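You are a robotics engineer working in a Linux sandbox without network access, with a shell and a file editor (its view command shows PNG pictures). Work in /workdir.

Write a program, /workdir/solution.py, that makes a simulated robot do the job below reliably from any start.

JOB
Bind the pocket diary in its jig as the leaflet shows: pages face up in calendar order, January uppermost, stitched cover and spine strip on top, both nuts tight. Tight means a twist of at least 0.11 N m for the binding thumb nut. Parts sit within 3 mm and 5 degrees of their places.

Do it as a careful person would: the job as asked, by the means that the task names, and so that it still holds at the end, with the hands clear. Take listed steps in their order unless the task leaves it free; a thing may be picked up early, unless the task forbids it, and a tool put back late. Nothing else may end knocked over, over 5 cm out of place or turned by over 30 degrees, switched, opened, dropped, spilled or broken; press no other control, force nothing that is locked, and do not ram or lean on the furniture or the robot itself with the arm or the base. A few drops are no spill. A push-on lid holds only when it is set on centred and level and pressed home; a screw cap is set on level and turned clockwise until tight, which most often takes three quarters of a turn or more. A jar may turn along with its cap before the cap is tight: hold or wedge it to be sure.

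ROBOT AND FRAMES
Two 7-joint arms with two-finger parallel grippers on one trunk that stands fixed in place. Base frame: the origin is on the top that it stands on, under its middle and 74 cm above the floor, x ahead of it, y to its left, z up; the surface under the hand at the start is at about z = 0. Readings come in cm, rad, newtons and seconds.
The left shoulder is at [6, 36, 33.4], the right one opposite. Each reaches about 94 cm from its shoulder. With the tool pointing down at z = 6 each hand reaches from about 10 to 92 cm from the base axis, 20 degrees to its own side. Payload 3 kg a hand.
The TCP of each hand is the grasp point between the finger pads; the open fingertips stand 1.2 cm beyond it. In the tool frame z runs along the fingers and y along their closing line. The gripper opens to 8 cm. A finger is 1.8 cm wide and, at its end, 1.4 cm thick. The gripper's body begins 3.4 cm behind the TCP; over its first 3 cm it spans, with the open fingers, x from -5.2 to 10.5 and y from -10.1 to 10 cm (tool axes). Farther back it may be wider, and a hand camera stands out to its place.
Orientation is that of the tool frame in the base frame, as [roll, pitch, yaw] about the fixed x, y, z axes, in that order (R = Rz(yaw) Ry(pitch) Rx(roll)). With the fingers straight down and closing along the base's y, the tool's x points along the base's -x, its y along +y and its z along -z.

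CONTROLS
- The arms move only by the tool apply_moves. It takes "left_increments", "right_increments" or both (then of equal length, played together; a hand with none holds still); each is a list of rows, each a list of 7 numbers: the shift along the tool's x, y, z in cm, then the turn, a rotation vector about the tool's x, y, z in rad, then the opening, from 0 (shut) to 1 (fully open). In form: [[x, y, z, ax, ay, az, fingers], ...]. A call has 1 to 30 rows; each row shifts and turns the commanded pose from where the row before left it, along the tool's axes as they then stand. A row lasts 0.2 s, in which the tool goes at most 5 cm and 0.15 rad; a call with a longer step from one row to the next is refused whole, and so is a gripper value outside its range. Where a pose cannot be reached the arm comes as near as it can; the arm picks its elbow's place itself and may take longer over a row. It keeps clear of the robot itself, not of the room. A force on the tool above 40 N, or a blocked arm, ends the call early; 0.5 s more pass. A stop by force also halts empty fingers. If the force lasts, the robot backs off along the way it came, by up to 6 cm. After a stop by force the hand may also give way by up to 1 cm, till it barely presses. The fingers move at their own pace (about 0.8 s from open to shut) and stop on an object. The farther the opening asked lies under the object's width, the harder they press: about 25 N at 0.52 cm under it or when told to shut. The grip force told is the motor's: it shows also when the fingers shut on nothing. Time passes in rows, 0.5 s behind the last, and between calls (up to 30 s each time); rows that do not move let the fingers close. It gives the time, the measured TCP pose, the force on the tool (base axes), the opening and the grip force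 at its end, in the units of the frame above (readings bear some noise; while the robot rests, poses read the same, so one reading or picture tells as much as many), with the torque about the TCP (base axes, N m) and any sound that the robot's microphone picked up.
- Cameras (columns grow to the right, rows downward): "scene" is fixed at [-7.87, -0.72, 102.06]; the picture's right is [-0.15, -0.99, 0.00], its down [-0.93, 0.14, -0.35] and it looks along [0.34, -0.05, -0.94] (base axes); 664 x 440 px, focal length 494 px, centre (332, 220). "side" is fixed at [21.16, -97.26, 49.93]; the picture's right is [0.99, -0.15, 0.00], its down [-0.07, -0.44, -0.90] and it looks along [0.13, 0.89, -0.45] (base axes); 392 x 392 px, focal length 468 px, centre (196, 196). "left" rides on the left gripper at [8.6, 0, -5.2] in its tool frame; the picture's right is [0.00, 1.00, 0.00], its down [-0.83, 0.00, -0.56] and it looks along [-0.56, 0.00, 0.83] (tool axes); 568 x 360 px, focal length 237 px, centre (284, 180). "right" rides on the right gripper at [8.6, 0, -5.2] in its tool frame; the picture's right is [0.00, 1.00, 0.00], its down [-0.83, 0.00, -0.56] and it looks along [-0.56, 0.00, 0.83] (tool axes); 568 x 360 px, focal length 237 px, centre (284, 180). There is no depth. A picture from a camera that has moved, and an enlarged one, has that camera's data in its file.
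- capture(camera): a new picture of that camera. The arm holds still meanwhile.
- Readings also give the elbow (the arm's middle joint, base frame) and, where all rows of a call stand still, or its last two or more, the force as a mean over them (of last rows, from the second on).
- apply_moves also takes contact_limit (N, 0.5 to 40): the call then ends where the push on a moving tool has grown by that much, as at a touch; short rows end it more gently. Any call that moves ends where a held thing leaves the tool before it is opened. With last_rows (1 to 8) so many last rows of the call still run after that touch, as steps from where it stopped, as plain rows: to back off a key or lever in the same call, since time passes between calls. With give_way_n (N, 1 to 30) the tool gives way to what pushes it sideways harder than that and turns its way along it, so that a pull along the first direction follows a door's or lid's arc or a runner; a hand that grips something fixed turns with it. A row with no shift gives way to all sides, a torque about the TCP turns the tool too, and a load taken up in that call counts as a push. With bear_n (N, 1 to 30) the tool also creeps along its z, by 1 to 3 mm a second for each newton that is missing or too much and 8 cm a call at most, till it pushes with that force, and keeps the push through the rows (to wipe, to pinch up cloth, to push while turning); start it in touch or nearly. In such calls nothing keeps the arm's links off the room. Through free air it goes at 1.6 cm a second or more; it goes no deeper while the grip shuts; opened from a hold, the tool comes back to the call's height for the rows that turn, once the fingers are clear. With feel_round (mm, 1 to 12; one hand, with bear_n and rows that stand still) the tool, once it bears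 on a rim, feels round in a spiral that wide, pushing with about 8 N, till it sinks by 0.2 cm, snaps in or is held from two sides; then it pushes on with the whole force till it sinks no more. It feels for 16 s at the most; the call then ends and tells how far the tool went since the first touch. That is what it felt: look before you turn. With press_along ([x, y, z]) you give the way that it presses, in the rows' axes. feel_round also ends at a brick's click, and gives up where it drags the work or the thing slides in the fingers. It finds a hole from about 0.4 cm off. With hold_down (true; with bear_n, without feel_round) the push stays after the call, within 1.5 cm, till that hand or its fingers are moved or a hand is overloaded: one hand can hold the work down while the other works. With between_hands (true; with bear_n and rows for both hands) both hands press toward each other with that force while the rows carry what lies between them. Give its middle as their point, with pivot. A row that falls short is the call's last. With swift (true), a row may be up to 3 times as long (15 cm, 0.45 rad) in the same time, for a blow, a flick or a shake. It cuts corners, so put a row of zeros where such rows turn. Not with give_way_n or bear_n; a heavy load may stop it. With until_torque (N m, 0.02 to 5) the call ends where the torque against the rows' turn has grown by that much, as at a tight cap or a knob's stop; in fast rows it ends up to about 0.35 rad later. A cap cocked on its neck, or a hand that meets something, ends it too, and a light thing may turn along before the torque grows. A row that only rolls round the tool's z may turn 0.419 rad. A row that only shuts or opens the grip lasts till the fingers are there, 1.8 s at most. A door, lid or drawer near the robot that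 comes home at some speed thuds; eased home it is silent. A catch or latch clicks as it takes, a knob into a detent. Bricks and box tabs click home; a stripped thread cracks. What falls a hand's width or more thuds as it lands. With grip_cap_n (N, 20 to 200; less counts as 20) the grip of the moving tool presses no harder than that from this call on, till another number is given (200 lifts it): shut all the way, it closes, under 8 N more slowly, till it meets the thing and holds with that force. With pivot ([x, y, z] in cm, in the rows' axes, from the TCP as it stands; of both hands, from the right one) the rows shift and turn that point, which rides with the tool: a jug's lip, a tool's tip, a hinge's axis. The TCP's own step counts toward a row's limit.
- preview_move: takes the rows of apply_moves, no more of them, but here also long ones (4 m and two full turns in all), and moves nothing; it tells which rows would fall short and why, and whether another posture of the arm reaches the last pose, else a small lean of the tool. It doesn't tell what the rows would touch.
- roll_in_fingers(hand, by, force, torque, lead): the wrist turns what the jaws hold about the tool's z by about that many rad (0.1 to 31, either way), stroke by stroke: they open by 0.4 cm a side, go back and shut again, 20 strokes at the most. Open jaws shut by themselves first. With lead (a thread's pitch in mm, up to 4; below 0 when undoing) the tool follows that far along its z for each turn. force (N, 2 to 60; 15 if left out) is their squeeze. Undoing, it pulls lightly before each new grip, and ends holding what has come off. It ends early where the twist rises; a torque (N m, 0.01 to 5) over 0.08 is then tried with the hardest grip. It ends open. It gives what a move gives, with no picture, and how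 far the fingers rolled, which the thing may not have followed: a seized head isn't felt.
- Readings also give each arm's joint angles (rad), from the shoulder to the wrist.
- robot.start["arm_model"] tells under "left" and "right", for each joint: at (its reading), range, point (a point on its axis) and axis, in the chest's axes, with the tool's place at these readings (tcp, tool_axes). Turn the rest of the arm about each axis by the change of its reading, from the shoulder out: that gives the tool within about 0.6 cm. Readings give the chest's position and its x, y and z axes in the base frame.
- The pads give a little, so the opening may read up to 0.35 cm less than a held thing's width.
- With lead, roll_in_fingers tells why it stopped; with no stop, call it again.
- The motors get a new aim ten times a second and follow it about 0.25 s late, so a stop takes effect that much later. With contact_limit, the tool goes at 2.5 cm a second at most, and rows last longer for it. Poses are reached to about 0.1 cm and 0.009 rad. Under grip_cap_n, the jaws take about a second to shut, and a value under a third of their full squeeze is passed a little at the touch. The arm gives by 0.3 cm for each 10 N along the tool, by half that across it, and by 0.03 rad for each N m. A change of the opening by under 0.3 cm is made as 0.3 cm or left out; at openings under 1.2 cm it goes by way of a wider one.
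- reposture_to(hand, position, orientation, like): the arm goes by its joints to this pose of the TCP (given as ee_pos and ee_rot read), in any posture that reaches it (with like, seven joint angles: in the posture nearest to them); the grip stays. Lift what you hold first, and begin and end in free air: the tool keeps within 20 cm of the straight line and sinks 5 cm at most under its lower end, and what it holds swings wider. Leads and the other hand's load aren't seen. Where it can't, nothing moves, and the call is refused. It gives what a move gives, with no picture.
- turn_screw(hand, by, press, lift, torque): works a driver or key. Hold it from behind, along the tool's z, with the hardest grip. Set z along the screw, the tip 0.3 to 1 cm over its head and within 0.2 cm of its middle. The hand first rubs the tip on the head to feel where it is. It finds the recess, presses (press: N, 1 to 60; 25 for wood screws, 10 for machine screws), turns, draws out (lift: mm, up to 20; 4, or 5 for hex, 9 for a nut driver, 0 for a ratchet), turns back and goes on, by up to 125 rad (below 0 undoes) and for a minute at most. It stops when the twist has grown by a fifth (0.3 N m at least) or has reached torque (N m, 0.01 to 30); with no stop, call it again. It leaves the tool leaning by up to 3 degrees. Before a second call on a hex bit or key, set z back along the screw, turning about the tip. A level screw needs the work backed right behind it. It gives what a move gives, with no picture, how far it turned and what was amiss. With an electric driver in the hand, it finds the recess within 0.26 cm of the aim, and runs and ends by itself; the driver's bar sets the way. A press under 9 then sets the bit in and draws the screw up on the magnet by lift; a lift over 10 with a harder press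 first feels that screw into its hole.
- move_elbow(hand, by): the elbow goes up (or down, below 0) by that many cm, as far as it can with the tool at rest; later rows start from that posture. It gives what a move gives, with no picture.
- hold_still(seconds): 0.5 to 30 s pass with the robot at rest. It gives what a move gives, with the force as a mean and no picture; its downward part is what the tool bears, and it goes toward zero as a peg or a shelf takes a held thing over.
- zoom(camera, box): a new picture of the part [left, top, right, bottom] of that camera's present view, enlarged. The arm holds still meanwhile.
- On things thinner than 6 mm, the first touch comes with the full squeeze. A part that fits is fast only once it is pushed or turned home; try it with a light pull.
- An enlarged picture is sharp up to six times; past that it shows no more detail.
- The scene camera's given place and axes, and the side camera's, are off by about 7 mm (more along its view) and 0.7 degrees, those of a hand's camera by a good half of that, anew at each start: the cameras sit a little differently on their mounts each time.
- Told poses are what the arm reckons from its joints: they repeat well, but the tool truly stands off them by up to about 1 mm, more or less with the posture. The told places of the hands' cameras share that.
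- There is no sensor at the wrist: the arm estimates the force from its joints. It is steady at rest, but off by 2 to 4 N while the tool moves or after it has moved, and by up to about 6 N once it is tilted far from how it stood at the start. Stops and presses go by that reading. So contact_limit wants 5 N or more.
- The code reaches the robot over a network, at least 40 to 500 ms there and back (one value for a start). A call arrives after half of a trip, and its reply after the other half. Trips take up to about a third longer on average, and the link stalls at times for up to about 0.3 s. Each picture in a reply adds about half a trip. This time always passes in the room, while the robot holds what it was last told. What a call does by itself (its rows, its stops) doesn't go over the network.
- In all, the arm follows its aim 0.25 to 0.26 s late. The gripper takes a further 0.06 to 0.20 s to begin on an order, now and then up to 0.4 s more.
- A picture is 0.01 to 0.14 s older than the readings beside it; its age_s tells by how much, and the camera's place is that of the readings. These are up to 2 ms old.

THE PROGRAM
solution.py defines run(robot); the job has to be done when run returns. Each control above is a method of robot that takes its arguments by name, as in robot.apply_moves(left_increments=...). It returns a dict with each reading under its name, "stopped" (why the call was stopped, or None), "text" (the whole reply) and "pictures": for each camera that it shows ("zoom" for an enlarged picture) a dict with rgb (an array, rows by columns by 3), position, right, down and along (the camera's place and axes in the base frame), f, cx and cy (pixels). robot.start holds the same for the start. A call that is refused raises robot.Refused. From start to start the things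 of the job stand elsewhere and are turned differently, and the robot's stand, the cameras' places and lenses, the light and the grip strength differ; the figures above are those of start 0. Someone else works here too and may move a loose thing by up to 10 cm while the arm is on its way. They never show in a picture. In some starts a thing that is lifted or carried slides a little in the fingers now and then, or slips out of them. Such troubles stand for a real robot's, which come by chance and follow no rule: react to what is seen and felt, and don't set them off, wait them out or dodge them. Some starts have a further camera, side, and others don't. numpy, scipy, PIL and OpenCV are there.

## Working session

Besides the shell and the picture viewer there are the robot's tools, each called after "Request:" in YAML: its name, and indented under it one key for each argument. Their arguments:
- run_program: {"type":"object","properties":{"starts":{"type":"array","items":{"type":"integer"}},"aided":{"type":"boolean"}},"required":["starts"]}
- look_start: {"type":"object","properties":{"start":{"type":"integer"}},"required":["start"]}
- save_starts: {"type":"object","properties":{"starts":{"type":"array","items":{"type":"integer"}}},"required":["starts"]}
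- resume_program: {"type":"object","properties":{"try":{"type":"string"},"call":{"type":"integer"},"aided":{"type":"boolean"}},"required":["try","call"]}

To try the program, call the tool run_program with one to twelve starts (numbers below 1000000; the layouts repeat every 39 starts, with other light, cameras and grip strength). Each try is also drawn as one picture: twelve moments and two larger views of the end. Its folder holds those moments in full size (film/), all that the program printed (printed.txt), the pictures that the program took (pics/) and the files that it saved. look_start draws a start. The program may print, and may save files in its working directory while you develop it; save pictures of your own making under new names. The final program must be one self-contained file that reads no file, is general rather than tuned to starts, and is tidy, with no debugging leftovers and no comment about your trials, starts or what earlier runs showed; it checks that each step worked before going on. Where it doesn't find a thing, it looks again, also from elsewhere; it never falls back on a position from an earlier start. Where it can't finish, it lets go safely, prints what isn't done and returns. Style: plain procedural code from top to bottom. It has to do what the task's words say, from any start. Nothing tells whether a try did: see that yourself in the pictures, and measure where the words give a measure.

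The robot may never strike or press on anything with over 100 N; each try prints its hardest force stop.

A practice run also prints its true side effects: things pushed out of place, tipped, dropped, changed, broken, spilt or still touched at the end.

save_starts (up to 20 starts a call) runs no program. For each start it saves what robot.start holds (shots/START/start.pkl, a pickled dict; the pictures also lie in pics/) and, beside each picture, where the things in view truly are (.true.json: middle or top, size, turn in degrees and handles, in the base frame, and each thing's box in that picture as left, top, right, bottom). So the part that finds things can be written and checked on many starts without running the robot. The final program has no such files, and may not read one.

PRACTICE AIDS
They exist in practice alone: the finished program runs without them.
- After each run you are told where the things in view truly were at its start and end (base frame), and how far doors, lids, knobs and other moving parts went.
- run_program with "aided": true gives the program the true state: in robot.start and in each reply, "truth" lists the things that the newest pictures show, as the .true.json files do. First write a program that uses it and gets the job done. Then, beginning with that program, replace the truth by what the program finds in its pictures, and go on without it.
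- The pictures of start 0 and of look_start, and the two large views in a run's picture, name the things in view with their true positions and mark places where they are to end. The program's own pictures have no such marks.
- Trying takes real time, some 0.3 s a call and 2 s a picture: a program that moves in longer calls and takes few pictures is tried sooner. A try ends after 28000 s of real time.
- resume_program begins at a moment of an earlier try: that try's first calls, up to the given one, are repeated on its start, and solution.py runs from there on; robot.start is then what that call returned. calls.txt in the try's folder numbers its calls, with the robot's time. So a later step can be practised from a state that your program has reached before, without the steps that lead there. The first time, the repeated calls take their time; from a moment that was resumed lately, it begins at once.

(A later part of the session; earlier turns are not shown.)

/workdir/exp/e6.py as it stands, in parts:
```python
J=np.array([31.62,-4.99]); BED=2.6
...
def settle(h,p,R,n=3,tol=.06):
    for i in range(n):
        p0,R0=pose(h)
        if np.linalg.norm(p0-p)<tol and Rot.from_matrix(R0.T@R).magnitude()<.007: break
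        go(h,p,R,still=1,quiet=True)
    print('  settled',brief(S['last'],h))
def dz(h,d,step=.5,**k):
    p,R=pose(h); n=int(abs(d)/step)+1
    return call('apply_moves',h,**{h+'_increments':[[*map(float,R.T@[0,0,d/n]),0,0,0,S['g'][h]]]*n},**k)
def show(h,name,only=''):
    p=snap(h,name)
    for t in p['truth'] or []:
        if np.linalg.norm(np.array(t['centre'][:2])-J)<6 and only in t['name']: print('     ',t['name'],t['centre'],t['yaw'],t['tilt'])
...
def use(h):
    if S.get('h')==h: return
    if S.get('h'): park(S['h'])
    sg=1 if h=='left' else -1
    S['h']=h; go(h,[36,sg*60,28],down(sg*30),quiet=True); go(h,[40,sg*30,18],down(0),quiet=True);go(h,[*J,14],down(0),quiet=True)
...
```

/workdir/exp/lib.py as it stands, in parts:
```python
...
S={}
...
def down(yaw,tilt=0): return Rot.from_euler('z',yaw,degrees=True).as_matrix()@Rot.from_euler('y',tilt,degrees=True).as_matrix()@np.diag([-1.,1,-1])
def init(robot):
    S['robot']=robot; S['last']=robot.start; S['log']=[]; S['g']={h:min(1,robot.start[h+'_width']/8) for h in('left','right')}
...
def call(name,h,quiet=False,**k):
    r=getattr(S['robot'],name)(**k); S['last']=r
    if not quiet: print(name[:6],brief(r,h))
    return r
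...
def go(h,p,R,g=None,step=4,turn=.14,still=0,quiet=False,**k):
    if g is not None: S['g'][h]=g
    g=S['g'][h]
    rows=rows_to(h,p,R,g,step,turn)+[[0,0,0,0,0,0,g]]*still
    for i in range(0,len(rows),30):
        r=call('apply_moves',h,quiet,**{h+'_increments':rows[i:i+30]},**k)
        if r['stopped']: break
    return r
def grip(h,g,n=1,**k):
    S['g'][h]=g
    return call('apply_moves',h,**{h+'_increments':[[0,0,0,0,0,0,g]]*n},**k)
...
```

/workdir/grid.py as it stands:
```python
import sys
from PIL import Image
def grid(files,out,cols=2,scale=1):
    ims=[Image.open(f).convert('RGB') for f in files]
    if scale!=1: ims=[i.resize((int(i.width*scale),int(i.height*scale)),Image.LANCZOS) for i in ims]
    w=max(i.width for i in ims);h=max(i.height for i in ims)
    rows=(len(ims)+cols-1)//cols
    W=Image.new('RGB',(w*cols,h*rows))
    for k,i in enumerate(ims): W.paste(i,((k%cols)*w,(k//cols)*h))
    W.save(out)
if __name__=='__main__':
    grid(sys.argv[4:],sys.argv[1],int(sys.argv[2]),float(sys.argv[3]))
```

Request:
run_program:
  starts: [0]
  aided: true

```text
start 0: the program ran to its end; ended at 337 s after 220 calls; force stops 0; side effects: none; picture: runs/010_start0/film.png
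truly, at the start (base frame, cm): back cover middle [37.4, 14.1, 4.1], turned -80.0 degrees; purple page block middle [22.3, -26.4, 2.2], turned -89.0 degrees; orange page block middle [22.2, 20.5, 2.2], turned -80.0 degrees; blue page block middle [35.9, -17.2, 2.2], turned -89.0 degrees; yellow page block middle [23.9, 11.6, 2.2], turned -80.0 degrees; green page block middle [36.1, -26.2, 2.2], turned -89.0 degrees; pink page block middle [35.8, 23.0, 2.2], turned -80.0 degrees; stitched front cover middle [22.1, -17.4, 2.2], turned -89.0 degrees; spine strip middle [37.3, -37.5, 1.8], turned -97.0 degrees; binding thumb nut middle [47.4, -21.9, 0.6], turned -172.0 degrees; binding thumb nut middle [38.3, -49.5, 0.6], turned -27.0 degrees; strip rest middle [32.3, -36.9, 0.8], turned -97.0 degrees; leaflet middle [63.0, -0.4, 13.3], turned -98.0 degrees; gathering board middle [29.1, -21.8, 1.0], turned -89.0 degrees; cotton reel middle [67.6, -55.0, 2.8], turned -90.0 degrees; cotton reel middle [62.6, -62.0, 2.8], turned -90.0 degrees
truly, at the end (base frame, cm): back cover middle [31.6, -5.0, 4.7], turned -90.0 degrees; purple page block middle [22.3, -26.4, 2.2], turned -89.0 degrees; orange page block middle [31.6, -5.0, 3.1], turned -90.0 degrees; blue page block middle [31.6, -4.9, 3.5], turned -90.0 degrees; yellow page block middle [31.5, -4.9, 3.9], turned -90.0 degrees; green page block middle [31.6, -5.0, 4.3], turned -90.0 degrees; pink page block middle [31.5, -5.0, 4.7], turned -90.0 degrees; stitched front cover middle [31.5, -5.0, 5.0], turned -90.0 degrees; spine strip middle [37.5, -36.8, 1.8], turned -96.0 degrees; binding thumb nut middle [47.4, -21.9, 0.6], turned -172.0 degrees; binding thumb nut middle [38.3, -49.5, 0.6], turned -27.0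 degrees; strip rest middle [32.3, -36.9, 0.8], turned -97.0 degrees; gathering board middle [29.1, -21.8, 1.0], turned -89.0 degrees; cotton reel middle [67.6, -55.0, 2.8], turned -90.0 degrees; leaflet middle [63.0, -0.4, 13.3], turned -98.0 degrees
   2.85] e=[ 0.21 -0.34  0.72] F=[2.2, 1.5, -0.1] T=[-0.04, 0.1, 0.01] w=7.22 gf=0.1 [] 
apply_ t=291.0 left p=[ 22.08 -17.48   2.85] e=[ 0.21 -0.4   0.72] F=[2.1, 1.2, 0.1] T=[-0.03, 0.08, 0.01] w=5.74 gf=25.0 [] 
  settled t=301.6 left p=[31.64 -5.07  8.24] e=[-0.21  0.06  0.32] F=[1.4, 0.5, 0.1] T=[0.06, 0.16, -0.07] w=5.74 gf=25.4 [] 
      stitched front cover [31.7, -5.1, 7.6] -90.0 0
apply_ t=304.1 left p=[31.63 -5.09  7.53] e=[-0.09  0.    0.32] F=[-0.1, 0.7, 1.2] T=[0.09, 0.04, -0.03] w=5.74 gf=24.7 ["stopped in row 6 (left hand): the force on the tool changed by as much as was asked; the commanded pose now lies on the row's line, as far along as the tool got"] stopped in row 6 (left hand): the force on the tool changed by as much as was asked; the commanded pose now lies on the row's line, as far along as the tool got
      stitched front cover [31.7, -5.1, 6.9] -90.0 0
apply_ t=305.9 left p=[31.62 -5.08  7.52] e=[-0.09  0.    0.32] F=[0.9, 0.9, 0.1] T=[0.03, 0.1, -0.04] w=7.22 gf=0.1 [] 
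      back cover [31.6, -5.0, 4.7] -90.0 0
      orange page block [31.6, -5.0, 3.1] -90.0 0
      blue page block [31.6, -4.9, 3.5] -90.0 0
      yellow page block [31.5, -4.9, 3.9] -90.0 0
      green page block [31.6, -5.0, 4.3] -90.0 0
      pink page block [31.5, -5.0, 4.7] -90.0 0
      stitched front cover [31.5, -5.0, 5.0] -90.0 0
===== spine left
  settled t=317.7 left p=[ 37.3  -37.55   2.51] e=[ 0.02 -0.23 -6.79] F=[0.7, 1.2, -0.6] T=[-0.24, 0.09, -0.05] w=7.22 gf=0.0 [] 
apply_ t=319.3 left p=[ 37.3  -37.54   2.48] e=[ 0.02 -0.23 -6.79] F=[0.7, 1.2, -0.6] T=[-0.24, 0.08, -0.05] w=1.42 gf=25.2 [] 
  settled t=328.1 left p=[ 37.32 -36.86  11.9 ] e=[ 0.49  0.4  -7.2 ] F=[1.3, 0.6, -0.3] T=[0.02, 0.18, 0.0] w=1.42 gf=25.4 ['left hand out of reach, approached as far as the arm can: row 1 (row 1: joint 4 at its end (1 is at the shoulder); short by 3.8 cm and 0.017 rad)'] 
apply_ t=330.6 left p=[ 37.34 -36.78  10.52] e=[ 0.49  0.4  -7.2 ] F=[1.0, -0.4, 0.7] T=[0.12, 0.05, 0.06] w=1.42 gf=24.3 [] 
apply_ t=332.8 left p=[ 37.35 -36.79  10.54] e=[ 0.55  0.8  -6.79] F=[-0.4, 0.7, -0.8] T=[0.06, -0.03, -0.02] w=7.19 gf=0.0 [] 
      back cover [31.6, -5.0, 4.7] -90.0 0
      orange page block [31.6, -5.0, 3.1] -90.0 0
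      blue page block [31.6, -4.9, 3.5] -90.0 0
      yellow page block [31.5, -4.9, 3.9] -90.0 0
      green page block [31.6, -5.0, 4.3] -90.0 0
      pink page block [31.5, -5.0, 4.7] -90.0 0
      stitched front cover [31.5, -5.0, 5.0] -90.0 0
```

```bash
cd /workdir; cut -c1-250 runs/010_start0/printed.txt
```

```text
===== back left
  settled t=27.5 left p=[37.39 14.12  2.94] e=[ 0.09 -0.23 10.  ] F=[0.6, 1.2, -0.7] T=[0.01, 0.05, 0.02] w=7.19 gf=0.0 [] 
apply_ t=29.4 left p=[37.42 14.07  2.96] e=[-0.38 -0.06  9.89] F=[0.7, 1.1, -0.3] T=[0.02, 0.09, 0.04] w=5.71 gf=25.0 [] 
  settled t=40.2 left p=[31.58 -5.02  6.  ] e=[ 0.09 -0.29 -0.09] F=[1.7, 0.5, -1.7] T=[0.09, 0.12, -0.18] w=5.68 gf=25.0 [] 
      back cover [31.6, -5.0, 7.1] -90.0 1
apply_ t=43.9 left p=[31.62 -5.04  3.58] e=[ 0.09 -0.17 -0.09] F=[-0.1, -0.3, 0.6] T=[0.14, 0.02, -0.02] w=5.71 gf=24.6 ["stopped in row 11 (left hand): the force on the tool changed by as much as was asked; the commanded pose now lies on the row's l
      back cover [31.6, -5.0, 4.7] -90.0 0
apply_ t=45.6 left p=[31.61 -5.04  3.58] e=[ 0.09 -0.17 -0.09] F=[-0.3, -0.4, 0.4] T=[0.14, -0.04, -0.02] w=7.19 gf=0.0 [] 
      back cover [31.6, -5.0, 4.7] -90.0 0
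===== purple left
  settled t=58.0 left p=[ 22.46 -25.98   8.6 ] e=[0.09 0.4  0.89] F=[2.0, 0.4, -0.5] T=[-0.04, 0.2, 0.0] w=7.19 gf=0.1 ["left hand out of reach, approached as far as the arm can: row 1 (row 1: the arm would meet the robot's body; short by 2.9 cm and 
apply_ t=59.6 left p=[ 22.46 -25.98   8.6 ] e=[0.09 0.4  0.89] F=[1.9, 0.2, -0.6] T=[-0.05, 0.21, -0.01] w=0.0 gf=19.7 [] 
  settled t=69.4 left p=[31.63 -5.    8.22] e=[-0.32  0.29  0.03] F=[1.4, 0.5, 0.7] T=[0.08, 0.11, -0.06] w=0.0 gf=19.8 [] 
apply_ t=74.2 left p=[31.68 -5.    4.19] e=[-0.21  0.29  0.09] F=[1.6, 1.0, 3.0] T=[0.14, 0.19, 0.05] w=0.0 gf=19.9 [] 
apply_ t=76.6 left p=[31.64 -5.02  4.1 ] e=[-0.09  0.11 -0.03] F=[0.1, -0.8, -0.4] T=[0.18, 0.07, 0.0] w=7.19 gf=0.0 [] 
      back cover [31.6, -5.0, 4.7] -90.0 0
===== orange right
  settled t=101.9 right p=[22.15 20.52  2.92] e=[-0.21  0.11  9.89] F=[-0.5, -0.3, 1.9] T=[-0.03, 0.05, 0.05] w=7.19 gf=0.1 [] 
apply_ t=103.7 right p=[22.16 20.52  2.9 ] e=[-0.21  0.11  9.89] F=[-0.5, -0.2, 1.9] T=[-0.03, 0.04, 0.06] w=5.42 gf=25.3 [] 
  settled t=114.0 right p=[31.59 -4.95  8.19] e=[ 0.21 -0.11  0.02] F=[-0.8, -0.2, 0.6] T=[-0.03, -0.11, 0.04] w=5.39 gf=24.0 [] 
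      orange page block [31.7, -5.0, 6.9] -90.0 1
apply_ t=118.3 right p=[31.6  -5.    4.57] e=[ 0.21 -0.11  0.02] F=[0.2, -0.5, 1.8] T=[-0.06, -0.02, 0.08] w=5.39 gf=23.9 [] 
      orange page block [31.7, -5.0, 3.3] -90.0 1
apply_ t=120.3 right p=[31.59 -5.    4.57] e=[ 0.21 -0.11  0.02] F=[0.3, -0.6, 1.9] T=[-0.06, -0.01, 0.09] w=7.19 gf=0.0 [] 
      back cover [31.6, -5.0, 4.7] -90.0 0
      orange page block [31.6, -5.0, 3.1] -90.0 0
===== blue left
  settled t=146.1 left p=[ 35.91 -17.23   2.94] e=[-0.09 -0.29  1.12] F=[1.1, 0.3, 0.9] T=[0.04, 0.13, 0.05] w=7.19 gf=0.1 [] 
apply_ t=147.9 left p=[ 35.92 -17.23   2.91] e=[-0.09 -0.29  1.12] F=[1.0, 0.4, 1.4] T=[0.03, 0.13, 0.05] w=5.42 gf=25.4 [] 
  settled t=156.2 left p=[31.6  -5.03  8.23] e=[0.21 0.   0.09] F=[2.4, 1.4, 1.3] T=[0.0, 0.2, 0.05] w=5.42 gf=25.4 [] 
      blue page block [31.6, -5.0, 7.5] -90.0 0
apply_ t=160.2 left p=[31.67 -4.98  4.96] e=[0.21 0.   0.09] F=[0.3, 0.6, 0.4] T=[-0.01, 0.09, 0.03] w=5.42 gf=24.6 [] 
      blue page block [31.7, -4.9, 4.3] -90.0 0
apply_ t=162.1 left p=[31.66 -4.97  4.96] e=[0.21 0.   0.09] F=[0.3, 0.4, 0.7] T=[0.02, 0.08, 0.04] w=7.22 gf=0.1 [] 
      back cover [31.6, -5.0, 4.7] -90.0 0
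      orange page block [31.6, -5.0, 3.1] -90.0 0
      blue page block [31.7, -4.9, 3.5] -90.0 0
===== yellow left
  settled t=174.3 left p=[23.92 11.57  2.87] e=[-0.09  0.11 10.29] F=[1.0, 1.1, 1.0] T=[-0.23, 0.2, 0.04] w=7.22 gf=0.1 [] 
apply_ t=176.2 left p=[23.93 11.57  2.86] e=[-0.09  0.11 10.29] F=[0.9, 1.1, 1.0] T=[-0.21, 0.19, 0.05] w=5.42 gf=25.3 [] 
  settled t=184.8 left p=[31.58 -5.03  8.21] e=[ 0.09  0.29 -0.21] F=[0.1, -0.3, 0.6] T=[0.07, 0.04, -0.03] w=5.42 gf=25.0 [] 
      yellow page block [31.5, -5.0, 7.5] -90.0 0
apply_ t=188.5 left p=[31.59 -4.96  5.46] e=[ 0.09  0.29 -0.21] F=[0.9, 0.6, -0.5] T=[-0.09, 0.17, 0.02] w=5.42 gf=24.9 [] 
      yellow page block [31.5, -5.0, 4.8] -90.0 0
apply_ t=190.3 left p=[31.58 -4.97  5.48] e=[0.09 0.29 0.26] F=[1.0, 0.8, -0.1] T=[-0.09, 0.2, 0.04] w=7.22 gf=0.1 [] 
      back cover [31.6, -5.0, 4.7] -90.0 0
      orange page block [31.5, -5.0, 3.1] -90.0 0
      blue page block [31.6, -5.0, 3.5] -90.0 0
      yellow page block [31.5, -5.0, 3.9] -90.0 0
===== green left
  settled t=202.7 left p=[ 36.07 -26.16   2.93] e=[-0.03  0.    0.89] F=[1.4, 1.4, -0.2] T=[-0.1, 0.15, -0.02] w=7.22 gf=0.0 [] 
apply_ t=204.5 left p=[ 36.07 -26.16   2.93] e=[-0.03  0.    0.89] F=[1.4, 1.6, -0.1] T=[-0.1, 0.13, -0.02] w=5.42 gf=25.1 [] 
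  settled t=212.1 left p=[31.63 -5.02  8.24] e=[ 0.09 -0.11 -0.32] F=[0.9, 0.0, -0.1] T=[0.06, 0.16, -0.01] w=5.42 gf=24.7 [] 
      green page block [31.7, -5.0, 7.6] -90.0 0
apply_ t=215.4 left p=[31.61 -4.99  5.84] e=[ 0.09 -0.11 -0.32] F=[0.8, 0.3, 0.1] T=[-0.04, 0.08, -0.01] w=5.42 gf=25.0 [] 
      green page block [31.6, -5.0, 5.1] -90.0 0
apply_ t=217.1 left p=[31.59 -5.    5.84] e=[ 0.09 -0.11 -0.32] F=[0.6, 0.3, 0.4] T=[-0.04, 0.05, -0.01] w=7.22 gf=0.0 [] 
      back cover [31.6, -5.0, 4.7] -90.0 0
      orange page block [31.6, -5.0, 3.1] -90.0 0
      blue page block [31.6, -4.9, 3.5] -90.0 0
      yellow page block [31.6, -5.0, 3.9] -90.0 0
      green page block [31.6, -5.0, 4.3] -90.0 0
===== pink right
  settled t=243.0 right p=[35.85 22.95  2.9 ] e=[ 0.09  0.   10.  ] F=[-0.7, -1.3, 1.2] T=[0.1, -0.05, -0.09] w=7.19 gf=0.1 [] 
apply_ t=244.9 right p=[35.85 22.95  2.9 ] e=[ 0.09  0.11 10.  ] F=[-0.6, -1.2, 1.2] T=[0.11, -0.04, -0.08] w=5.42 gf=25.4 [] 
  settled t=255.6 right p=[31.6  -4.96  8.25] e=[ 0.09 -0.11 -0.09] F=[0.0, -1.1, 0.8] T=[0.1, -0.09, 0.08] w=5.42 gf=24.5 [] 
      pink page block [31.5, -5.0, 7.6] -90.0 0
apply_ t=258.8 right p=[31.61 -4.93  6.19] e=[-0.32  0.   -0.09] F=[-0.3, -0.4, 2.0] T=[-0.07, -0.07, 0.14] w=5.42 gf=25.1 [] 
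      pink page block [31.5, -5.0, 5.5] -90.0 1
apply_ t=260.8 right p=[31.59 -4.93  6.19] e=[-0.32  0.11 -0.09] F=[-0.4, -0.3, 2.1] T=[-0.08, -0.08, 0.12] w=7.22 gf=0.1 [] 
      back cover [31.5, -5.0, 4.7] -90.0 0
      orange page block [31.5, -5.0, 3.1] -90.0 0
      blue page block [31.6, -4.9, 3.5] -90.0 0
      yellow page block [31.5, -4.9, 3.9] -90.0 0
      green page block [31.6, -5.0, 4.3] -90.0 0
      pink page block [31.5, -5.0, 4.7] -90.0 0
===== stitched left
  settled t=289.0 left p=[ 22.08 -17.48   2.85] e=[ 0.21 -0.34  0.72] F=[2.2, 1.5, -0.1] T=[-0.04, 0.1, 0.01] w=7.22 gf=0.1 [] 
apply_ t=291.0 left p=[ 22.08 -17.48   2.85] e=[ 0.21 -0.4   0.72] F=[2.1, 1.2, 0.1] T=[-0.03, 0.08, 0.01] w=5.74 gf=25.0 [] 
  settled t=301.6 left p=[31.64 -5.07  8.24] e=[-0.21  0.06  0.32] F=[1.4, 0.5, 0.1] T=[0.06, 0.16, -0.07] w=5.74 gf=25.4 [] 
      stitched front cover [31.7, -5.1, 7.6] -90.0 0
apply_ t=304.1 left p=[31.63 -5.09  7.53] e=[-0.09  0.    0.32] F=[-0.1, 0.7, 1.2] T=[0.09, 0.04, -0.03] w=5.74 gf=24.7 ["stopped in row 6 (left hand): the force on the tool changed by as much as was asked; the commanded pose now lies on the row's li
      stitched front cover [31.7, -5.1, 6.9] -90.0 0
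apply_ t=305.9 left p=[31.62 -5.08  7.52] e=[-0.09  0.    0.32] F=[0.9, 0.9, 0.1] T=[0.03, 0.1, -0.04] w=7.22 gf=0.1 [] 
      back cover [31.6, -5.0, 4.7] -90.0 0
      orange page block [31.6, -5.0, 3.1] -90.0 0
      blue page block [31.6, -4.9, 3.5] -90.0 0
      yellow page block [31.5, -4.9, 3.9] -90.0 0
      green page block [31.6, -5.0, 4.3] -90.0 0
      pink page block [31.5, -5.0, 4.7] -90.0 0
      stitched front cover [31.5, -5.0, 5.0] -90.0 0
===== spine left
  settled t=317.7 left p=[ 37.3  -37.55   2.51] e=[ 0.02 -0.23 -6.79] F=[0.7, 1.2, -0.6] T=[-0.24, 0.09, -0.05] w=7.22 gf=0.0 [] 
apply_ t=319.3 left p=[ 37.3  -37.54   2.48] e=[ 0.02 -0.23 -6.79] F=[0.7, 1.2, -0.6] T=[-0.24, 0.08, -0.05] w=1.42 gf=25.2 [] 
  settled t=328.1 left p=[ 37.32 -36.86  11.9 ] e=[ 0.49  0.4  -7.2 ] F=[1.3, 0.6, -0.3] T=[0.02, 0.18, 0.0] w=1.42 gf=25.4 ['left hand out of reach, approached as far as the arm can: row 1 (row 1: joint 4 at its end (1 is at the shoulder); short by 
apply_ t=330.6 left p=[ 37.34 -36.78  10.52] e=[ 0.49  0.4  -7.2 ] F=[1.0, -0.4, 0.7] T=[0.12, 0.05, 0.06] w=1.42 gf=24.3 [] 
apply_ t=332.8 left p=[ 37.35 -36.79  10.54] e=[ 0.55  0.8  -6.79] F=[-0.4, 0.7, -0.8] T=[0.06, -0.03, -0.02] w=7.19 gf=0.0 [] 
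      back cover [31.6, -5.0, 4.7] -90.0 0
      orange page block [31.6, -5.0, 3.1] -90.0 0
      blue page block [31.6, -4.9, 3.5] -90.0 0
      yellow page block [31.5, -4.9, 3.9] -90.0 0
      green page block [31.6, -5.0, 4.3] -90.0 0
      pink page block [31.5, -5.0, 4.7] -90.0 0
      stitched front cover [31.5, -5.0, 5.0] -90.0 0
```

```bash
cd /workdir; tail -3 runs/010_start0/calls.txt | cut -c1-200; sed -n '/^def run/q;p' exp/e6.py > exp/e6a.py; cat > exp/e7.py <<'E'
def run(robot):
    init(robot)
    T={t['name'].split()[0]:t for t in robot.start['truth']} if robot.start.get('truth') else {}
    S['h']='left'
    go('left',[36,-20,10],down(0)); go('left',[34,0,16],down(0))
    use('right'); h='right'
    top=5.2
    for name,th,c,yaw,z0,tilt in[('purple',.4,[22.3,-26.4],1,2.0,28),('spine',.4,[37.5,-36.8],-6,1.6,0)]:
        c=np.array(c); R=down(yaw,tilt); G=np.array([*c,z0+.2])-R[:,2]*.6
        print('=====',name,h)
        go(h,[38,-22,14],R,g=.9)
        go(h,G-8*R[:,2],R); go(h,G-3*R[:,2],R)
        show(h,name+'0',name)
        go(h,G,R,step=1,quiet=True); settle(h,G,R)
        grip(h,0); show(h,name+'1',name)
        go(h,G+[0,0,2],R,step=1);go(h,G+[8,0,8],R,step=2); show(h,name+'2',name)
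        R=down(0,tilt)
        A=np.array([*(J+([-.05,1.95] if name=='spine' else 0)),7.2+.2])-R[:,2]*.6
        go(h,A+[0,0,3],R,quiet=True); go(h,A,R,step=1,quiet=True); settle(h,A,R)
        show(h,name+'3',name)
        dz(h,top+.4-7.2,step=.25,contact_limit=8); show(h,name+'4',name)
        grip(h,.9 if name!='spine' else .35); dz(h,6,step=1,quiet=True); show(h,name+'5')
        top+=th
        go(h,[*J,14],down(0),quiet=True)
    c=[47.4,-21.9]; R=down(0)
    go(h,[*c,10],R,g=.5); go(h,[*c,4],R); show(h,'n0'); go(h,[*c,1.45],R,step=1); settle(h,np.array([*c,1.45]),R); grip(h,0); show(h,'n1')
    go(h,[*c,12],R); show(h,'n2')
    A=np.array([J[0]-3.35,J[1]+1.95,6.8+1.45+.4]); go(h,A+[0,0,3],R); go(h,A,R,step=1); settle(h,A,R); show(h,'n3')
E
cat exp/lib.py exp/e6a.py exp/e7.py > solution.py
```

```text
218 334.9 s apply_moves
219 335.2 s capture
220 336.7 s apply_moves
```

Request:
resume_program:
  try: "010_start0"
  call: 220
  aided: true

```text
start 0: the program ran to its end; ended at 431 s after 66 calls; force stops 0; side effects: hw nut0 is still touched; picture: runs/011_start0/film.png
truly, at the start (base frame, cm): back cover middle [37.4, 14.1, 4.1], turned -80.0 degrees; purple page block middle [22.3, -26.4, 2.2], turned -89.0 degrees; orange page block middle [22.2, 20.5, 2.2], turned -80.0 degrees; blue page block middle [35.9, -17.2, 2.2], turned -89.0 degrees; yellow page block middle [23.9, 11.6, 2.2], turned -80.0 degrees; green page block middle [36.1, -26.2, 2.2], turned -89.0 degrees; pink page block middle [35.8, 23.0, 2.2], turned -80.0 degrees; stitched front cover middle [22.1, -17.4, 2.2], turned -89.0 degrees; spine strip middle [37.3, -37.5, 1.8], turned -97.0 degrees; binding thumb nut middle [47.4, -21.9, 0.6], turned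 -172.0 degrees; binding thumb nut middle [38.3, -49.5, 0.6], turned -27.0 degrees; strip rest middle [32.3, -36.9, 0.8], turned -97.0 degrees; leaflet middle [63.0, -0.4, 13.3], turned -98.0 degrees; gathering board middle [29.1, -21.8, 1.0], turned -89.0 degrees; cotton reel middle [67.6, -55.0, 2.8], turned -90.0 degrees; cotton reel middle [62.6, -62.0, 2.8], turned -90.0 degrees
truly, at the end (base frame, cm): back cover middle [31.6, -5.0, 4.7], turned -90.0 degrees; purple page block middle [31.7, -5.0, 5.4], turned -90.0 degrees; orange page block middle [31.6, -5.0, 3.1], turned -90.0 degrees; blue page block middle [31.6, -4.9, 3.5], turned -90.0 degrees; yellow page block middle [31.6, -4.9, 3.9], turned -90.0 degrees; green page block middle [31.6, -5.0, 4.3], turned -90.0 degrees; pink page block middle [31.6, -5.0, 4.7], turned -90.0 degrees; stitched front cover middle [31.6, -5.0, 5.0], turned -90.0 degrees; spine strip middle [31.6, -3.1, 5.8], turned -90.0 degrees; binding thumb nut middle [28.3, -3.1, 7.9], turned -172.0 degrees; binding thumb nut middle [38.3, -49.5, 0.6], turned -27.0 degrees; gathering board middle [29.1, -21.8, 1.0], turned -89.0 degrees; gathering board middle [29.8, 17.2, 1.0], turned -80.0 degrees; leaflet middle [63.0, -0.4, 13.3], turned -98.0 degrees; strip rest middle [32.3, -36.9, 0.8], turned -97.0 degrees
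5] -90.0 0
      yellow page block [31.6, -4.9, 3.9] -90.0 0
      green page block [31.6, -5.0, 4.3] -90.0 0
      pink page block [31.6, -5.0, 4.7] -90.0 0
      stitched front cover [31.6, -5.0, 5.0] -90.0 0
      spine strip [31.6, -3.1, 5.8] -90.0 0
apply_ t=418.5 right p=[ 47.48 -21.98   1.47] e=[-0.38 -0.17  0.02] F=[0.0, -0.5, 1.5] T=[0.04, -0.21, 0.09] w=4.03 gf=0.0 [] 
  settled t=422.1 right p=[ 47.44 -21.94   1.38] e=[ 0.09 -0.29 -0.02] F=[0.0, -0.4, 0.3] T=[-0.07, -0.03, 0.04] w=4.03 gf=0.1 [] 
apply_ t=423.4 right p=[ 47.44 -21.94   1.38] e=[-0.38 -0.17 -0.03] F=[-0.2, -0.4, 0.4] T=[0.1, -0.02, -0.01] w=1.71 gf=24.8 [] 
      back cover [31.6, -5.0, 4.7] -90.0 0
      purple page block [31.7, -5.0, 5.4] -90.0 0
      orange page block [31.6, -5.0, 3.1] -90.0 0
      blue page block [31.6, -4.9, 3.5] -90.0 0
      yellow page block [31.6, -4.9, 3.9] -90.0 0
      green page block [31.6, -5.0, 4.3] -90.0 0
      pink page block [31.6, -5.0, 4.7] -90.0 0
      stitched front cover [31.6, -5.0, 5.0] -90.0 0
      spine strip [31.6, -3.1, 5.8] -90.0 0
apply_ t=425.4 right p=[ 47.36 -21.95  12.01] e=[ 0.32 -0.11 -0.09] F=[-0.6, -1.5, 0.8] T=[0.15, 0.02, 0.01] w=1.71 gf=25.0 [] 
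      back cover [31.6, -5.0, 4.7] -90.0 0
      purple page block [31.7, -5.0, 5.4] -90.0 0
      orange page block [31.6, -5.0, 3.1] -90.0 0
      blue page block [31.6, -4.9, 3.5] -90.0 0
      yellow page block [31.6, -4.9, 3.9] -90.0 0
      green page block [31.6, -5.0, 4.3] -90.0 0
      pink page block [31.6, -5.0, 4.7] -90.0 0
      stitched front cover [31.6, -5.0, 5.0] -90.0 0
      spine strip [31.6, -3.1, 5.8] -90.0 0
apply_ t=428.4 right p=[28.16 -3.11 11.66] e=[-0.03  0.11  0.32] F=[0.3, -1.1, 0.8] T=[0.15, 0.01, -0.07] w=1.71 gf=24.6 [] 
apply_ t=430.0 right p=[28.27 -3.02  8.63] e=[-0.03  0.11  0.32] F=[0.2, -0.4, 1.3] T=[0.0, 0.06, 0.09] w=1.71 gf=25.1 [] 
  settled t=430.0 right p=[28.27 -3.02  8.63] e=[-0.03  0.11  0.32] F=[0.2, -0.4, 1.3] T=[0.0, 0.06, 0.09] w=1.71 gf=25.1 [] 
      back cover [31.6, -5.0, 4.7] -90.0 0
      purple page block [31.7, -5.0, 5.4] -90.0 0
      orange page block [31.6, -5.0, 3.1] -90.0 0
      blue page block [31.6, -4.9, 3.5] -90.0 0
      yellow page block [31.6, -4.9, 3.9] -90.0 0
      green page block [31.6, -5.0, 4.3] -90.0 0
      pink page block [31.6, -5.0, 4.7] -90.0 0
      stitched front cover [31.6, -5.0, 5.0] -90.0 0
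      spine strip [31.6, -3.1, 5.8] -90.0 0
      binding thumb nut [28.3, -3.1, 7.9] -172.0 0
```

```bash
cd /workdir; grep -v '^      [bobygp][arlei]' runs/011_start0/printed.txt | cut -c1-200 | head -40; R=runs/011_start0; python grid.py view/a.png 3 1 $R/x_purple{0,2,3,4}.png $R/x_spine{2,3,5}.png $R/x_n{2,3}.png; tail -2 $R/calls.txt
```

```text
apply_ t=337.7 left p=[ 37.34 -36.56  16.45] e=[ 1.01  0.8  -6.79] F=[1.2, -0.1, -0.2] T=[0.06, 0.0, -0.03] w=7.19 gf=0.1 ['left hand out of reach, approached as far as the arm can: row 1 (row 1: join
apply_ t=338.6 left p=[ 37.37 -36.56  16.46] e=[ 1.01  0.8  -6.79] F=[1.1, 0.1, -1.1] T=[0.02, -0.01, -0.03] w=7.19 gf=0.1 ['left hand out of reach, approached as far as the arm can: row 1 (row 1: joi
===== purple right
apply_ t=354.8 right p=[ 37.99 -22.06  13.94] e=[ 0.49 28.02  1.18] F=[-1.1, -0.4, 1.3] T=[-0.13, -0.09, -0.06] w=7.22 gf=0.1 [] 
apply_ t=356.4 right p=[ 26.37 -26.34   9.82] e=[-0.09 27.9   0.89] F=[-0.7, -1.0, 3.4] T=[-0.02, -0.27, 0.01] w=7.22 gf=0.1 [] 
apply_ t=357.6 right p=[ 24.02 -26.38   5.4 ] e=[-0.32 28.19  1.01] F=[-0.7, -0.4, 1.9] T=[0.04, -0.07, 0.04] w=7.22 gf=0.1 [] 
  settled t=363.5 right p=[ 22.57 -26.37   2.74] e=[ 0.21 27.62  1.12] F=[-1.1, -0.9, 3.5] T=[0.13, -0.2, 0.04] w=7.22 gf=0.2 [] 
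apply_ t=365.3 right p=[ 22.56 -26.37   2.73] e=[ 0.21 27.62  1.12] F=[-1.0, -0.9, 3.7] T=[0.13, -0.21, 0.05] w=5.45 gf=24.8 [] 
apply_ t=367.3 right p=[ 22.54 -26.46   4.72] e=[-0.21 28.07  0.89] F=[-0.9, -1.0, 1.8] T=[0.0, -0.17, -0.15] w=5.45 gf=25.0 [] 
apply_ t=369.3 right p=[ 30.63 -26.41  10.78] e=[ 0.38 27.96  1.18] F=[-1.3, 0.3, 1.5] T=[-0.12, -0.2, -0.1] w=5.45 gf=25.0 [] 
  settled t=374.4 right p=[31.88 -5.02  7.91] e=[-0.09 27.9  -0.09] F=[-0.1, 0.2, 1.9] T=[0.0, -0.13, 0.02] w=5.45 gf=24.8 [] 
      purple page block [31.6, -5.1, 7.4] -90.0 0
apply_ t=377.3 right p=[31.94 -4.98  6.71] e=[-3.00e-02  2.79e+01 -2.00e-02] F=[-1.1, -1.2, 4.3] T=[-0.12, -0.28, -0.06] w=5.45 gf=24.9 ["stopped in row 7 (right hand): the force on the tool changed b
      purple page block [31.7, -5.0, 6.2] -90.0 0
apply_ t=379.2 right p=[31.93 -4.97  6.71] e=[-3.00e-02  2.79e+01 -2.00e-02] F=[-1.0, -0.6, 2.7] T=[-0.14, -0.28, -0.08] w=7.25 gf=0.1 [] 
      purple page block [31.7, -5.0, 5.4] -90.0 0
      stitched front cover [31.6, -5.0, 5.0] -90.0 0
===== spine right
apply_ t=385.2 right p=[ 38.01 -22.03  13.94] e=[ 0.21  0.17 -5.82] F=[0.1, -0.3, 2.3] T=[-0.01, 0.02, -0.02] w=7.25 gf=0.1 [] 
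apply_ t=386.8 right p=[ 37.44 -36.71  10.43] e=[ 0.21  0.17 -5.71] F=[-0.5, 0.6, 0.8] T=[-0.15, -0.11, 0.0] w=7.25 gf=0.1 [] 
apply_ t=388.1 right p=[ 37.55 -36.94   5.48] e=[-0.49 -0.11 -6.51] F=[-0.1, -0.2, 0.2] T=[0.02, 0.06, -0.03] w=7.25 gf=0.1 [] 
  settled t=393.9 right p=[ 37.44 -36.85   2.35] e=[ 0.02  0.17 -6.11] F=[-0.1, -0.5, 0.8] T=[-0.01, -0.16, 0.07] w=7.25 gf=0.2 [] 
apply_ t=395.4 right p=[ 37.45 -36.85   2.35] e=[ 0.02  0.17 -6.11] F=[-0.1, -0.5, 0.8] T=[-0.01, -0.17, 0.09] w=1.42 gf=24.6 [] 
apply_ t=397.4 right p=[ 37.51 -36.74   4.41] e=[-0.03 -0.4  -5.99] F=[1.3, -0.4, 1.3] T=[0.03, 0.01, -0.18] w=1.42 gf=24.7 [] 
apply_ t=399.2 right p=[ 45.53 -36.76  10.45] e=[ 0.09  0.17 -5.99] F=[-0.5, 0.0, 0.7] T=[-0.12, -0.07, -0.04] w=1.45 gf=24.9 [] 
  settled t=404.0 right p=[31.58 -3.03  8.04] e=[-0.03  0.    0.09] F=[-0.6, -0.7, 1.8] T=[0.21, -0.18, 0.17] w=1.42 gf=25.0 [] 
      spine strip [31.6, -3.1, 7.5] -90.0 0
apply_ t=406.4 right p=[31.59 -3.07  6.81] e=[-0.03  0.    0.09] F=[-1.1, 0.0, 1.3] T=[-0.08, -0.22, 0.02] w=1.42 gf=24.7 [] 
      spine strip [31.6, -3.1, 6.3] -90.0 0
apply_ t=408.1 right p=[31.58 -3.07  6.81] e=[-0.09  0.    0.09] F=[-1.1, 0.1, 1.4] T=[-0.08, -0.23, 0.0] w=2.84 gf=0.1 [] 
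      purple page block [31.7, -5.0, 5.4] -90.0 0
      stitched front cover [31.6, -5.0, 5.0] -90.0 0
      spine strip [31.6, -3.1, 5.8] -90.0 0
apply_ t=414.6 right p=[ 47.37 -21.88   9.95] e=[ 0.09  0.11 -0.02] F=[0.0, -1.0, 1.1] T=[0.04, -0.04, -0.04] w=4.03 gf=0.0 [] 
apply_ t=415.8 right p=[ 47.4  -21.88   4.02] e=[ 0.09  0.11 -0.02] F=[-0.7, -1.5, 0.3] T=[0.05, -0.11, 0.04] w=4.03 gf=0.0 [] 
      purple page block [31.7, -5.0, 5.4] -90.0 0
      stitched front cover [31.6, -5.0, 5.0] -90.0 0
      spine strip [31.6, -3.1, 5.8] -90.0 0
apply_ t=418.5 right p=[ 47.48 -21.98   1.47] e=[-0.38 -0.17  0.02] F=[0.0, -0.5, 1.5] T=[0.04, -0.21, 0.09] w=4.03 gf=0.0 [] 
  settled t=422.1 right p=[ 47.44 -21.94   1.38] e=[ 0.09 -0.29 -0.02] F=[0.0, -0.4, 0.3] T=[-0.07, -0.03, 0.04] w=4.03 gf=0.1 [] 
285 430.0 s apply_moves
286 430.3 s capture
```

View /workdir/view/a.png

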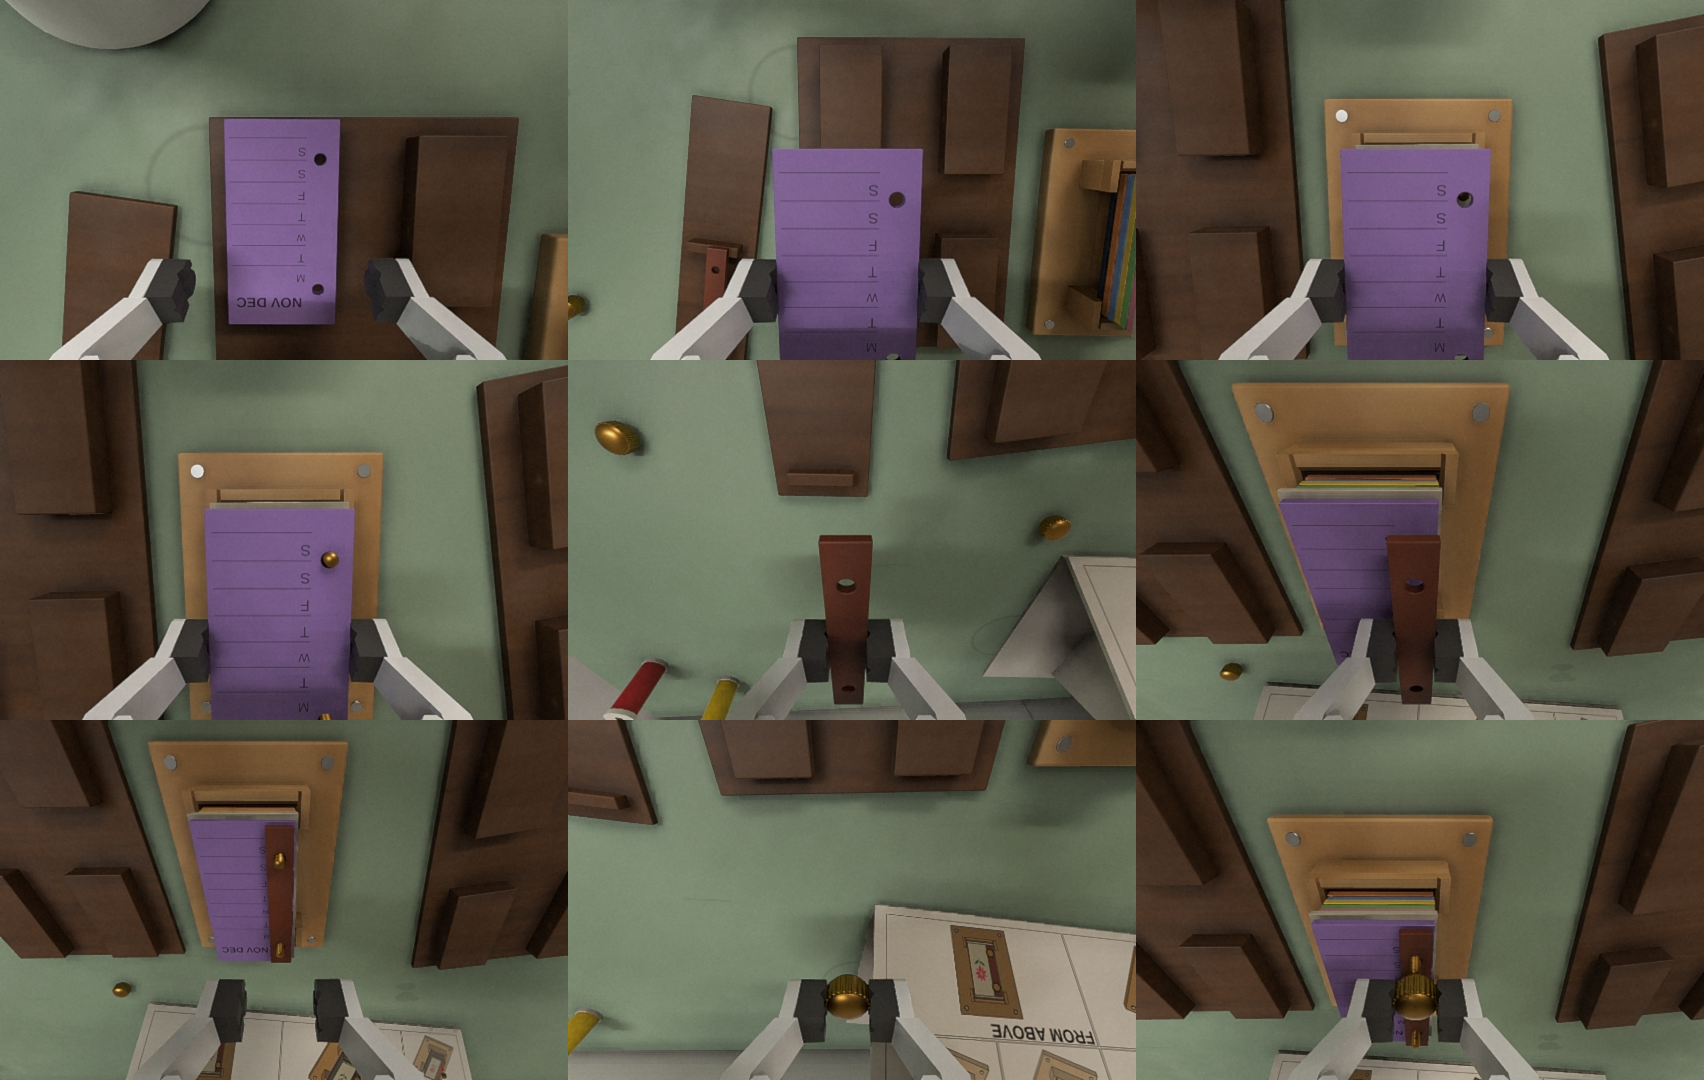

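```bash
cd /workdir; cat > exp/e8.py <<'E'
def run(robot):
    init(robot); h='right'
    S['last']=robot.hold_still(seconds=.5); S['g'][h]=0
    dz(h,-1.2,step=.1,contact_limit=6); show(h,'a','nut')
    for i in range(4):
        r=call('roll_in_fingers',h,hand=h,by=6.28,force=15,torque=.14,lead=.7); print(r['text'][-700:] if i==0 else ''); print({k:v for k,v in r.items() if not k.startswith(('left','right','chest','text','truth','pict'))}); show(h,'b%d'%i,'nut')
E
cat exp/lib.py exp/e6a.py exp/e8.py > solution.py
```

```text
(no output)
```

Request:
resume_program:
  try: "011_start0"
  call: 285
  aided: true

```text
start 0: the program ran to its end; ended at 542 s after 11 calls; force stops 0; side effects: none; picture: runs/012_start0/film.png
truly, at the start (base frame, cm): back cover middle [37.4, 14.1, 4.1], turned -80.0 degrees; purple page block middle [22.3, -26.4, 2.2], turned -89.0 degrees; orange page block middle [22.2, 20.5, 2.2], turned -80.0 degrees; blue page block middle [35.9, -17.2, 2.2], turned -89.0 degrees; yellow page block middle [23.9, 11.6, 2.2], turned -80.0 degrees; green page block middle [36.1, -26.2, 2.2], turned -89.0 degrees; pink page block middle [35.8, 23.0, 2.2], turned -80.0 degrees; stitched front cover middle [22.1, -17.4, 2.2], turned -89.0 degrees; spine strip middle [37.3, -37.5, 1.8], turned -97.0 degrees; binding thumb nut middle [47.4, -21.9, 0.6], turned -172.0 degrees; binding thumb nut middle [38.3, -49.5, 0.6], turned -27.0 degrees; strip rest middle [32.3, -36.9, 0.8], turned -97.0 degrees; leaflet middle [63.0, -0.4, 13.3], turned -98.0 degrees; gathering board middle [29.1, -21.8, 1.0], turned -89.0 degrees; cotton reel middle [67.6, -55.0, 2.8], turned -90.0 degrees; cotton reel middle [62.6, -62.0,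 2.8], turned -90.0 degrees
truly, at the end (base frame, cm): back cover middle [31.6, -5.0, 4.7], turned -90.0 degrees; purple page block middle [31.7, -5.1, 5.4], turned -90.0 degrees; orange page block middle [31.6, -5.0, 3.1], turned -90.0 degrees; blue page block middle [31.7, -5.0, 3.5], turned -90.0 degrees; yellow page block middle [31.6, -5.0, 3.9], turned -90.0 degrees; green page block middle [31.7, -5.0, 4.3], turned -90.0 degrees; pink page block middle [31.6, -5.0, 4.7], turned -90.0 degrees; stitched front cover middle [31.6, -5.0, 5.0], turned -90.0 degrees; spine strip middle [31.6, -3.2, 5.8], turned -90.0 degrees; binding thumb nut middle [28.3, -3.1, 6.8], turned -164.0 degrees; binding thumb nut middle [38.3, -49.5, 0.6], turned -27.0 degrees; gathering board middle [29.1, -21.8, 1.0], turned -89.0 degrees; gathering board middle [29.8, 17.2, 1.0], turned -80.0 degrees; leaflet middle [63.0, -0.4, 13.3], turned -98.0 degrees; strip rest middle [32.3, -36.9, 0.8], turned -97.0 degrees
apply_ t=434.4 right p=[28.27 -3.02  7.93] e=[-0.03  0.   -0.03] F=[-0.8, -1.1, 2.9] T=[-0.14, 0.0, 0.0] w=1.71 gf=25.6 ["stopped in row 10 (right hand): the force on the tool changed by as much as was asked; the commanded pose now lies on the row's line, as far along as the tool got"] stopped in row 10 (right hand): the force on the tool changed by as much as was asked; the commanded pose now lies on the row's line, as far along as the tool got
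      binding thumb nut [28.3, -3.0, 7.1] -172.0 0
roll_i t=460.5 right p=[28.28 -3.07  7.81] e=[0.32 0.4  0.09] F=[0.0, -0.2, 0.3] T=[-0.06, 0.0, -0.04] w=2.81 gf=0.1 ['fingers rolled: 6.283', 'strokes: 3'] 
orce: [1.6, -0.1, 0.1]
left_mean force: [1.71, -0.03, 0.17]
left_wrist_torque: [0.06, 0.14, -0.14]
left_width: 7.19
left_gripper_force: 0.1
left_joint angles: [-1.377, -0.173, 0.07, 2.192, 0.007, 1.121, -0.007]
left_elbow: [7.13, 38.51, 65.9]
right_ee_pos: [28.28, -3.07, 7.81]
right_ee_rot: [3.136, -0.007, -3.14]
right_force: [0.0, -0.2, 0.3]
right_mean force: [0.34, -0.34, 0.2]
right_wrist_torque: [-0.06, 0.0, -0.04]
right_width: 2.81
right_gripper_force: 0.1
right_joint angles: [0.337, 0.185, 0.56, 2.716, -0.328, 0.283, 1.204]
right_elbow: [16.49, -27.71, 63.2]
chest position: [0.01, 0.0, 33.4]
chest axes: [[1.0, 0.0, 0.0], [0.0, 1.0, 0.0], [0.0, 0.0, 1.0]]
fingers rolled: 6.283
strokes: 3
{'stopped': None, 'clock': 460.5, 'fingers rolled': 6.283, 'strokes': 3}
      binding thumb nut [28.3, -3.1, 7.0] -167.0 0
roll_i t=487.6 right p=[28.36 -3.09  7.68] e=[0.38 0.17 0.49] F=[0.2, -1.1, 1.4] T=[0.11, 0.01, -0.05] w=2.81 gf=0.1 ['fingers rolled: 6.283', 'strokes: 3'] 

{'stopped': None, 'clock': 487.6, 'fingers rolled': 6.283, 'strokes': 3}
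      binding thumb nut [28.3, -3.1, 6.9] -165.0 0
roll_i t=514.7 right p=[28.37 -3.14  7.57] e=[0.61 0.52 0.32] F=[-0.3, 0.5, 0.1] T=[-0.08, -0.01, 0.03] w=2.81 gf=0.0 ['fingers rolled: 6.283', 'strokes: 3'] 

{'stopped': None, 'clock': 514.7, 'fingers rolled': 6.283, 'strokes': 3}
      binding thumb nut [28.3, -3.1, 6.8] -165.0 0
roll_i t=541.6 right p=[28.3  -3.15  7.5 ] e=[0.72 0.23 0.44] F=[0.0, -0.5, 1.0] T=[-0.17, -0.11, -0.04] w=2.81 gf=0.1 ['fingers rolled: 6.283', 'strokes: 3'] 

{'stopped': None, 'clock': 541.6, 'fingers rolled': 6.283, 'strokes': 3}
      binding thumb nut [28.3, -3.1, 6.8] -164.0 0
```

```bash
cd /workdir; cat runs/012_start0/printed.txt | cut -c1-900
```

```text
apply_ t=434.4 right p=[28.27 -3.02  7.93] e=[-0.03  0.   -0.03] F=[-0.8, -1.1, 2.9] T=[-0.14, 0.0, 0.0] w=1.71 gf=25.6 ["stopped in row 10 (right hand): the force on the tool changed by as much as was asked; the commanded pose now lies on the row's line, as far along as the tool got"] stopped in row 10 (right hand): the force on the tool changed by as much as was asked; the commanded pose now lies on the row's line, as far along as the tool got
      binding thumb nut [28.3, -3.0, 7.1] -172.0 0
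roll_i t=460.5 right p=[28.28 -3.07  7.81] e=[0.32 0.4  0.09] F=[0.0, -0.2, 0.3] T=[-0.06, 0.0, -0.04] w=2.81 gf=0.1 ['fingers rolled: 6.283', 'strokes: 3'] 
orce: [1.6, -0.1, 0.1]
left_mean force: [1.71, -0.03, 0.17]
left_wrist_torque: [0.06, 0.14, -0.14]
left_width: 7.19
left_gripper_force: 0.1
left_joint angles: [-1.377, -0.173, 0.07, 2.192, 0.007, 1.121, -0.007]
left_elbow: [7.13, 38.51, 65.9]
right_ee_pos: [28.28, -3.07, 7.81]
right_ee_rot: [3.136, -0.007, -3.14]
right_force: [0.0, -0.2, 0.3]
right_mean force: [0.34, -0.34, 0.2]
right_wrist_torque: [-0.06, 0.0, -0.04]
right_width: 2.81
right_gripper_force: 0.1
right_joint angles: [0.337, 0.185, 0.56, 2.716, -0.328, 0.283, 1.204]
right_elbow: [16.49, -27.71, 63.2]
chest position: [0.01, 0.0, 33.4]
chest axes: [[1.0, 0.0, 0.0], [0.0, 1.0, 0.0], [0.0, 0.0, 1.0]]
fingers rolled: 6.283
strokes: 3
{'stopped': None, 'clock': 460.5, 'fingers rolled': 6.283, 'strokes': 3}
      binding thumb nut [28.3, -3.1, 7.0] -167.0 0
roll_i t=487.6 right p=[28.36 -3.09  7.68] e=[0.38 0.17 0.49] F=[0.2, -1.1, 1.4] T=[0.11, 0.01, -0.05] w=2.81 gf=0.1 ['fingers rolled: 6.283', 'strokes: 3'] 

{'stopped': None, 'clock': 487.6, 'fingers rolled': 6.283, 'strokes': 3}
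      binding thumb nut [28.3, -3.1, 6.9] -165.0 0
roll_i t=514.7 right p=[28.37 -3.14  7.57] e=[0.61 0.52 0.32] F=[-0.3, 0.5, 0.1] T=[-0.08, -0.01, 0.03] w=2.81 gf=0.0 ['fingers rolled: 6.283', 'strokes: 3'] 

{'stopped': None, 'clock': 514.7, 'fingers rolled': 6.283, 'strokes': 3}
      binding thumb nut [28.3, -3.1, 6.8] -165.0 0
roll_i t=541.6 right p=[28.3  -3.15  7.5 ] e=[0.72 0.23 0.44] F=[0.0, -0.5, 1.0] T=[-0.17, -0.11, -0.04] w=2.81 gf=0.1 ['fingers rolled: 6.283', 'strokes: 3'] 

{'stopped': None, 'clock': 541.6, 'fingers rolled': 6.283, 'strokes': 3}
      binding thumb nut [28.3, -3.1, 6.8] -164.0 0
```

```bash
cd /workdir; tail -1 runs/012_start0/calls.txt; cat > exp/e8.py <<'E'
def run(robot):
    init(robot); h='right'
    S['last']=robot.hold_still(seconds=.5); S['g'][h]=.35
    for i in range(4):
        r=call('roll_in_fingers',h,hand=h,by=6.28,force=15,torque=.14,lead=.7); print({k:v for k,v in r.items() if not k.startswith(('left','right','chest','text','truth','pict'))}); show(h,'b%d'%i,'nut')
        if r['fingers rolled']<6: break
    grip(h,0)
    for i in range(3):
        call('apply_moves',h,right_increments=[[0,0,0,0,0,.02,0]]*10+[[0,0,0,0,0,0,0]]*3,until_torque=.15); show(h,'c%d'%i,'nut')
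E
cat exp/lib.py exp/e6a.py exp/e8.py > solution.py
```

```text
296 541.9 s capture
```

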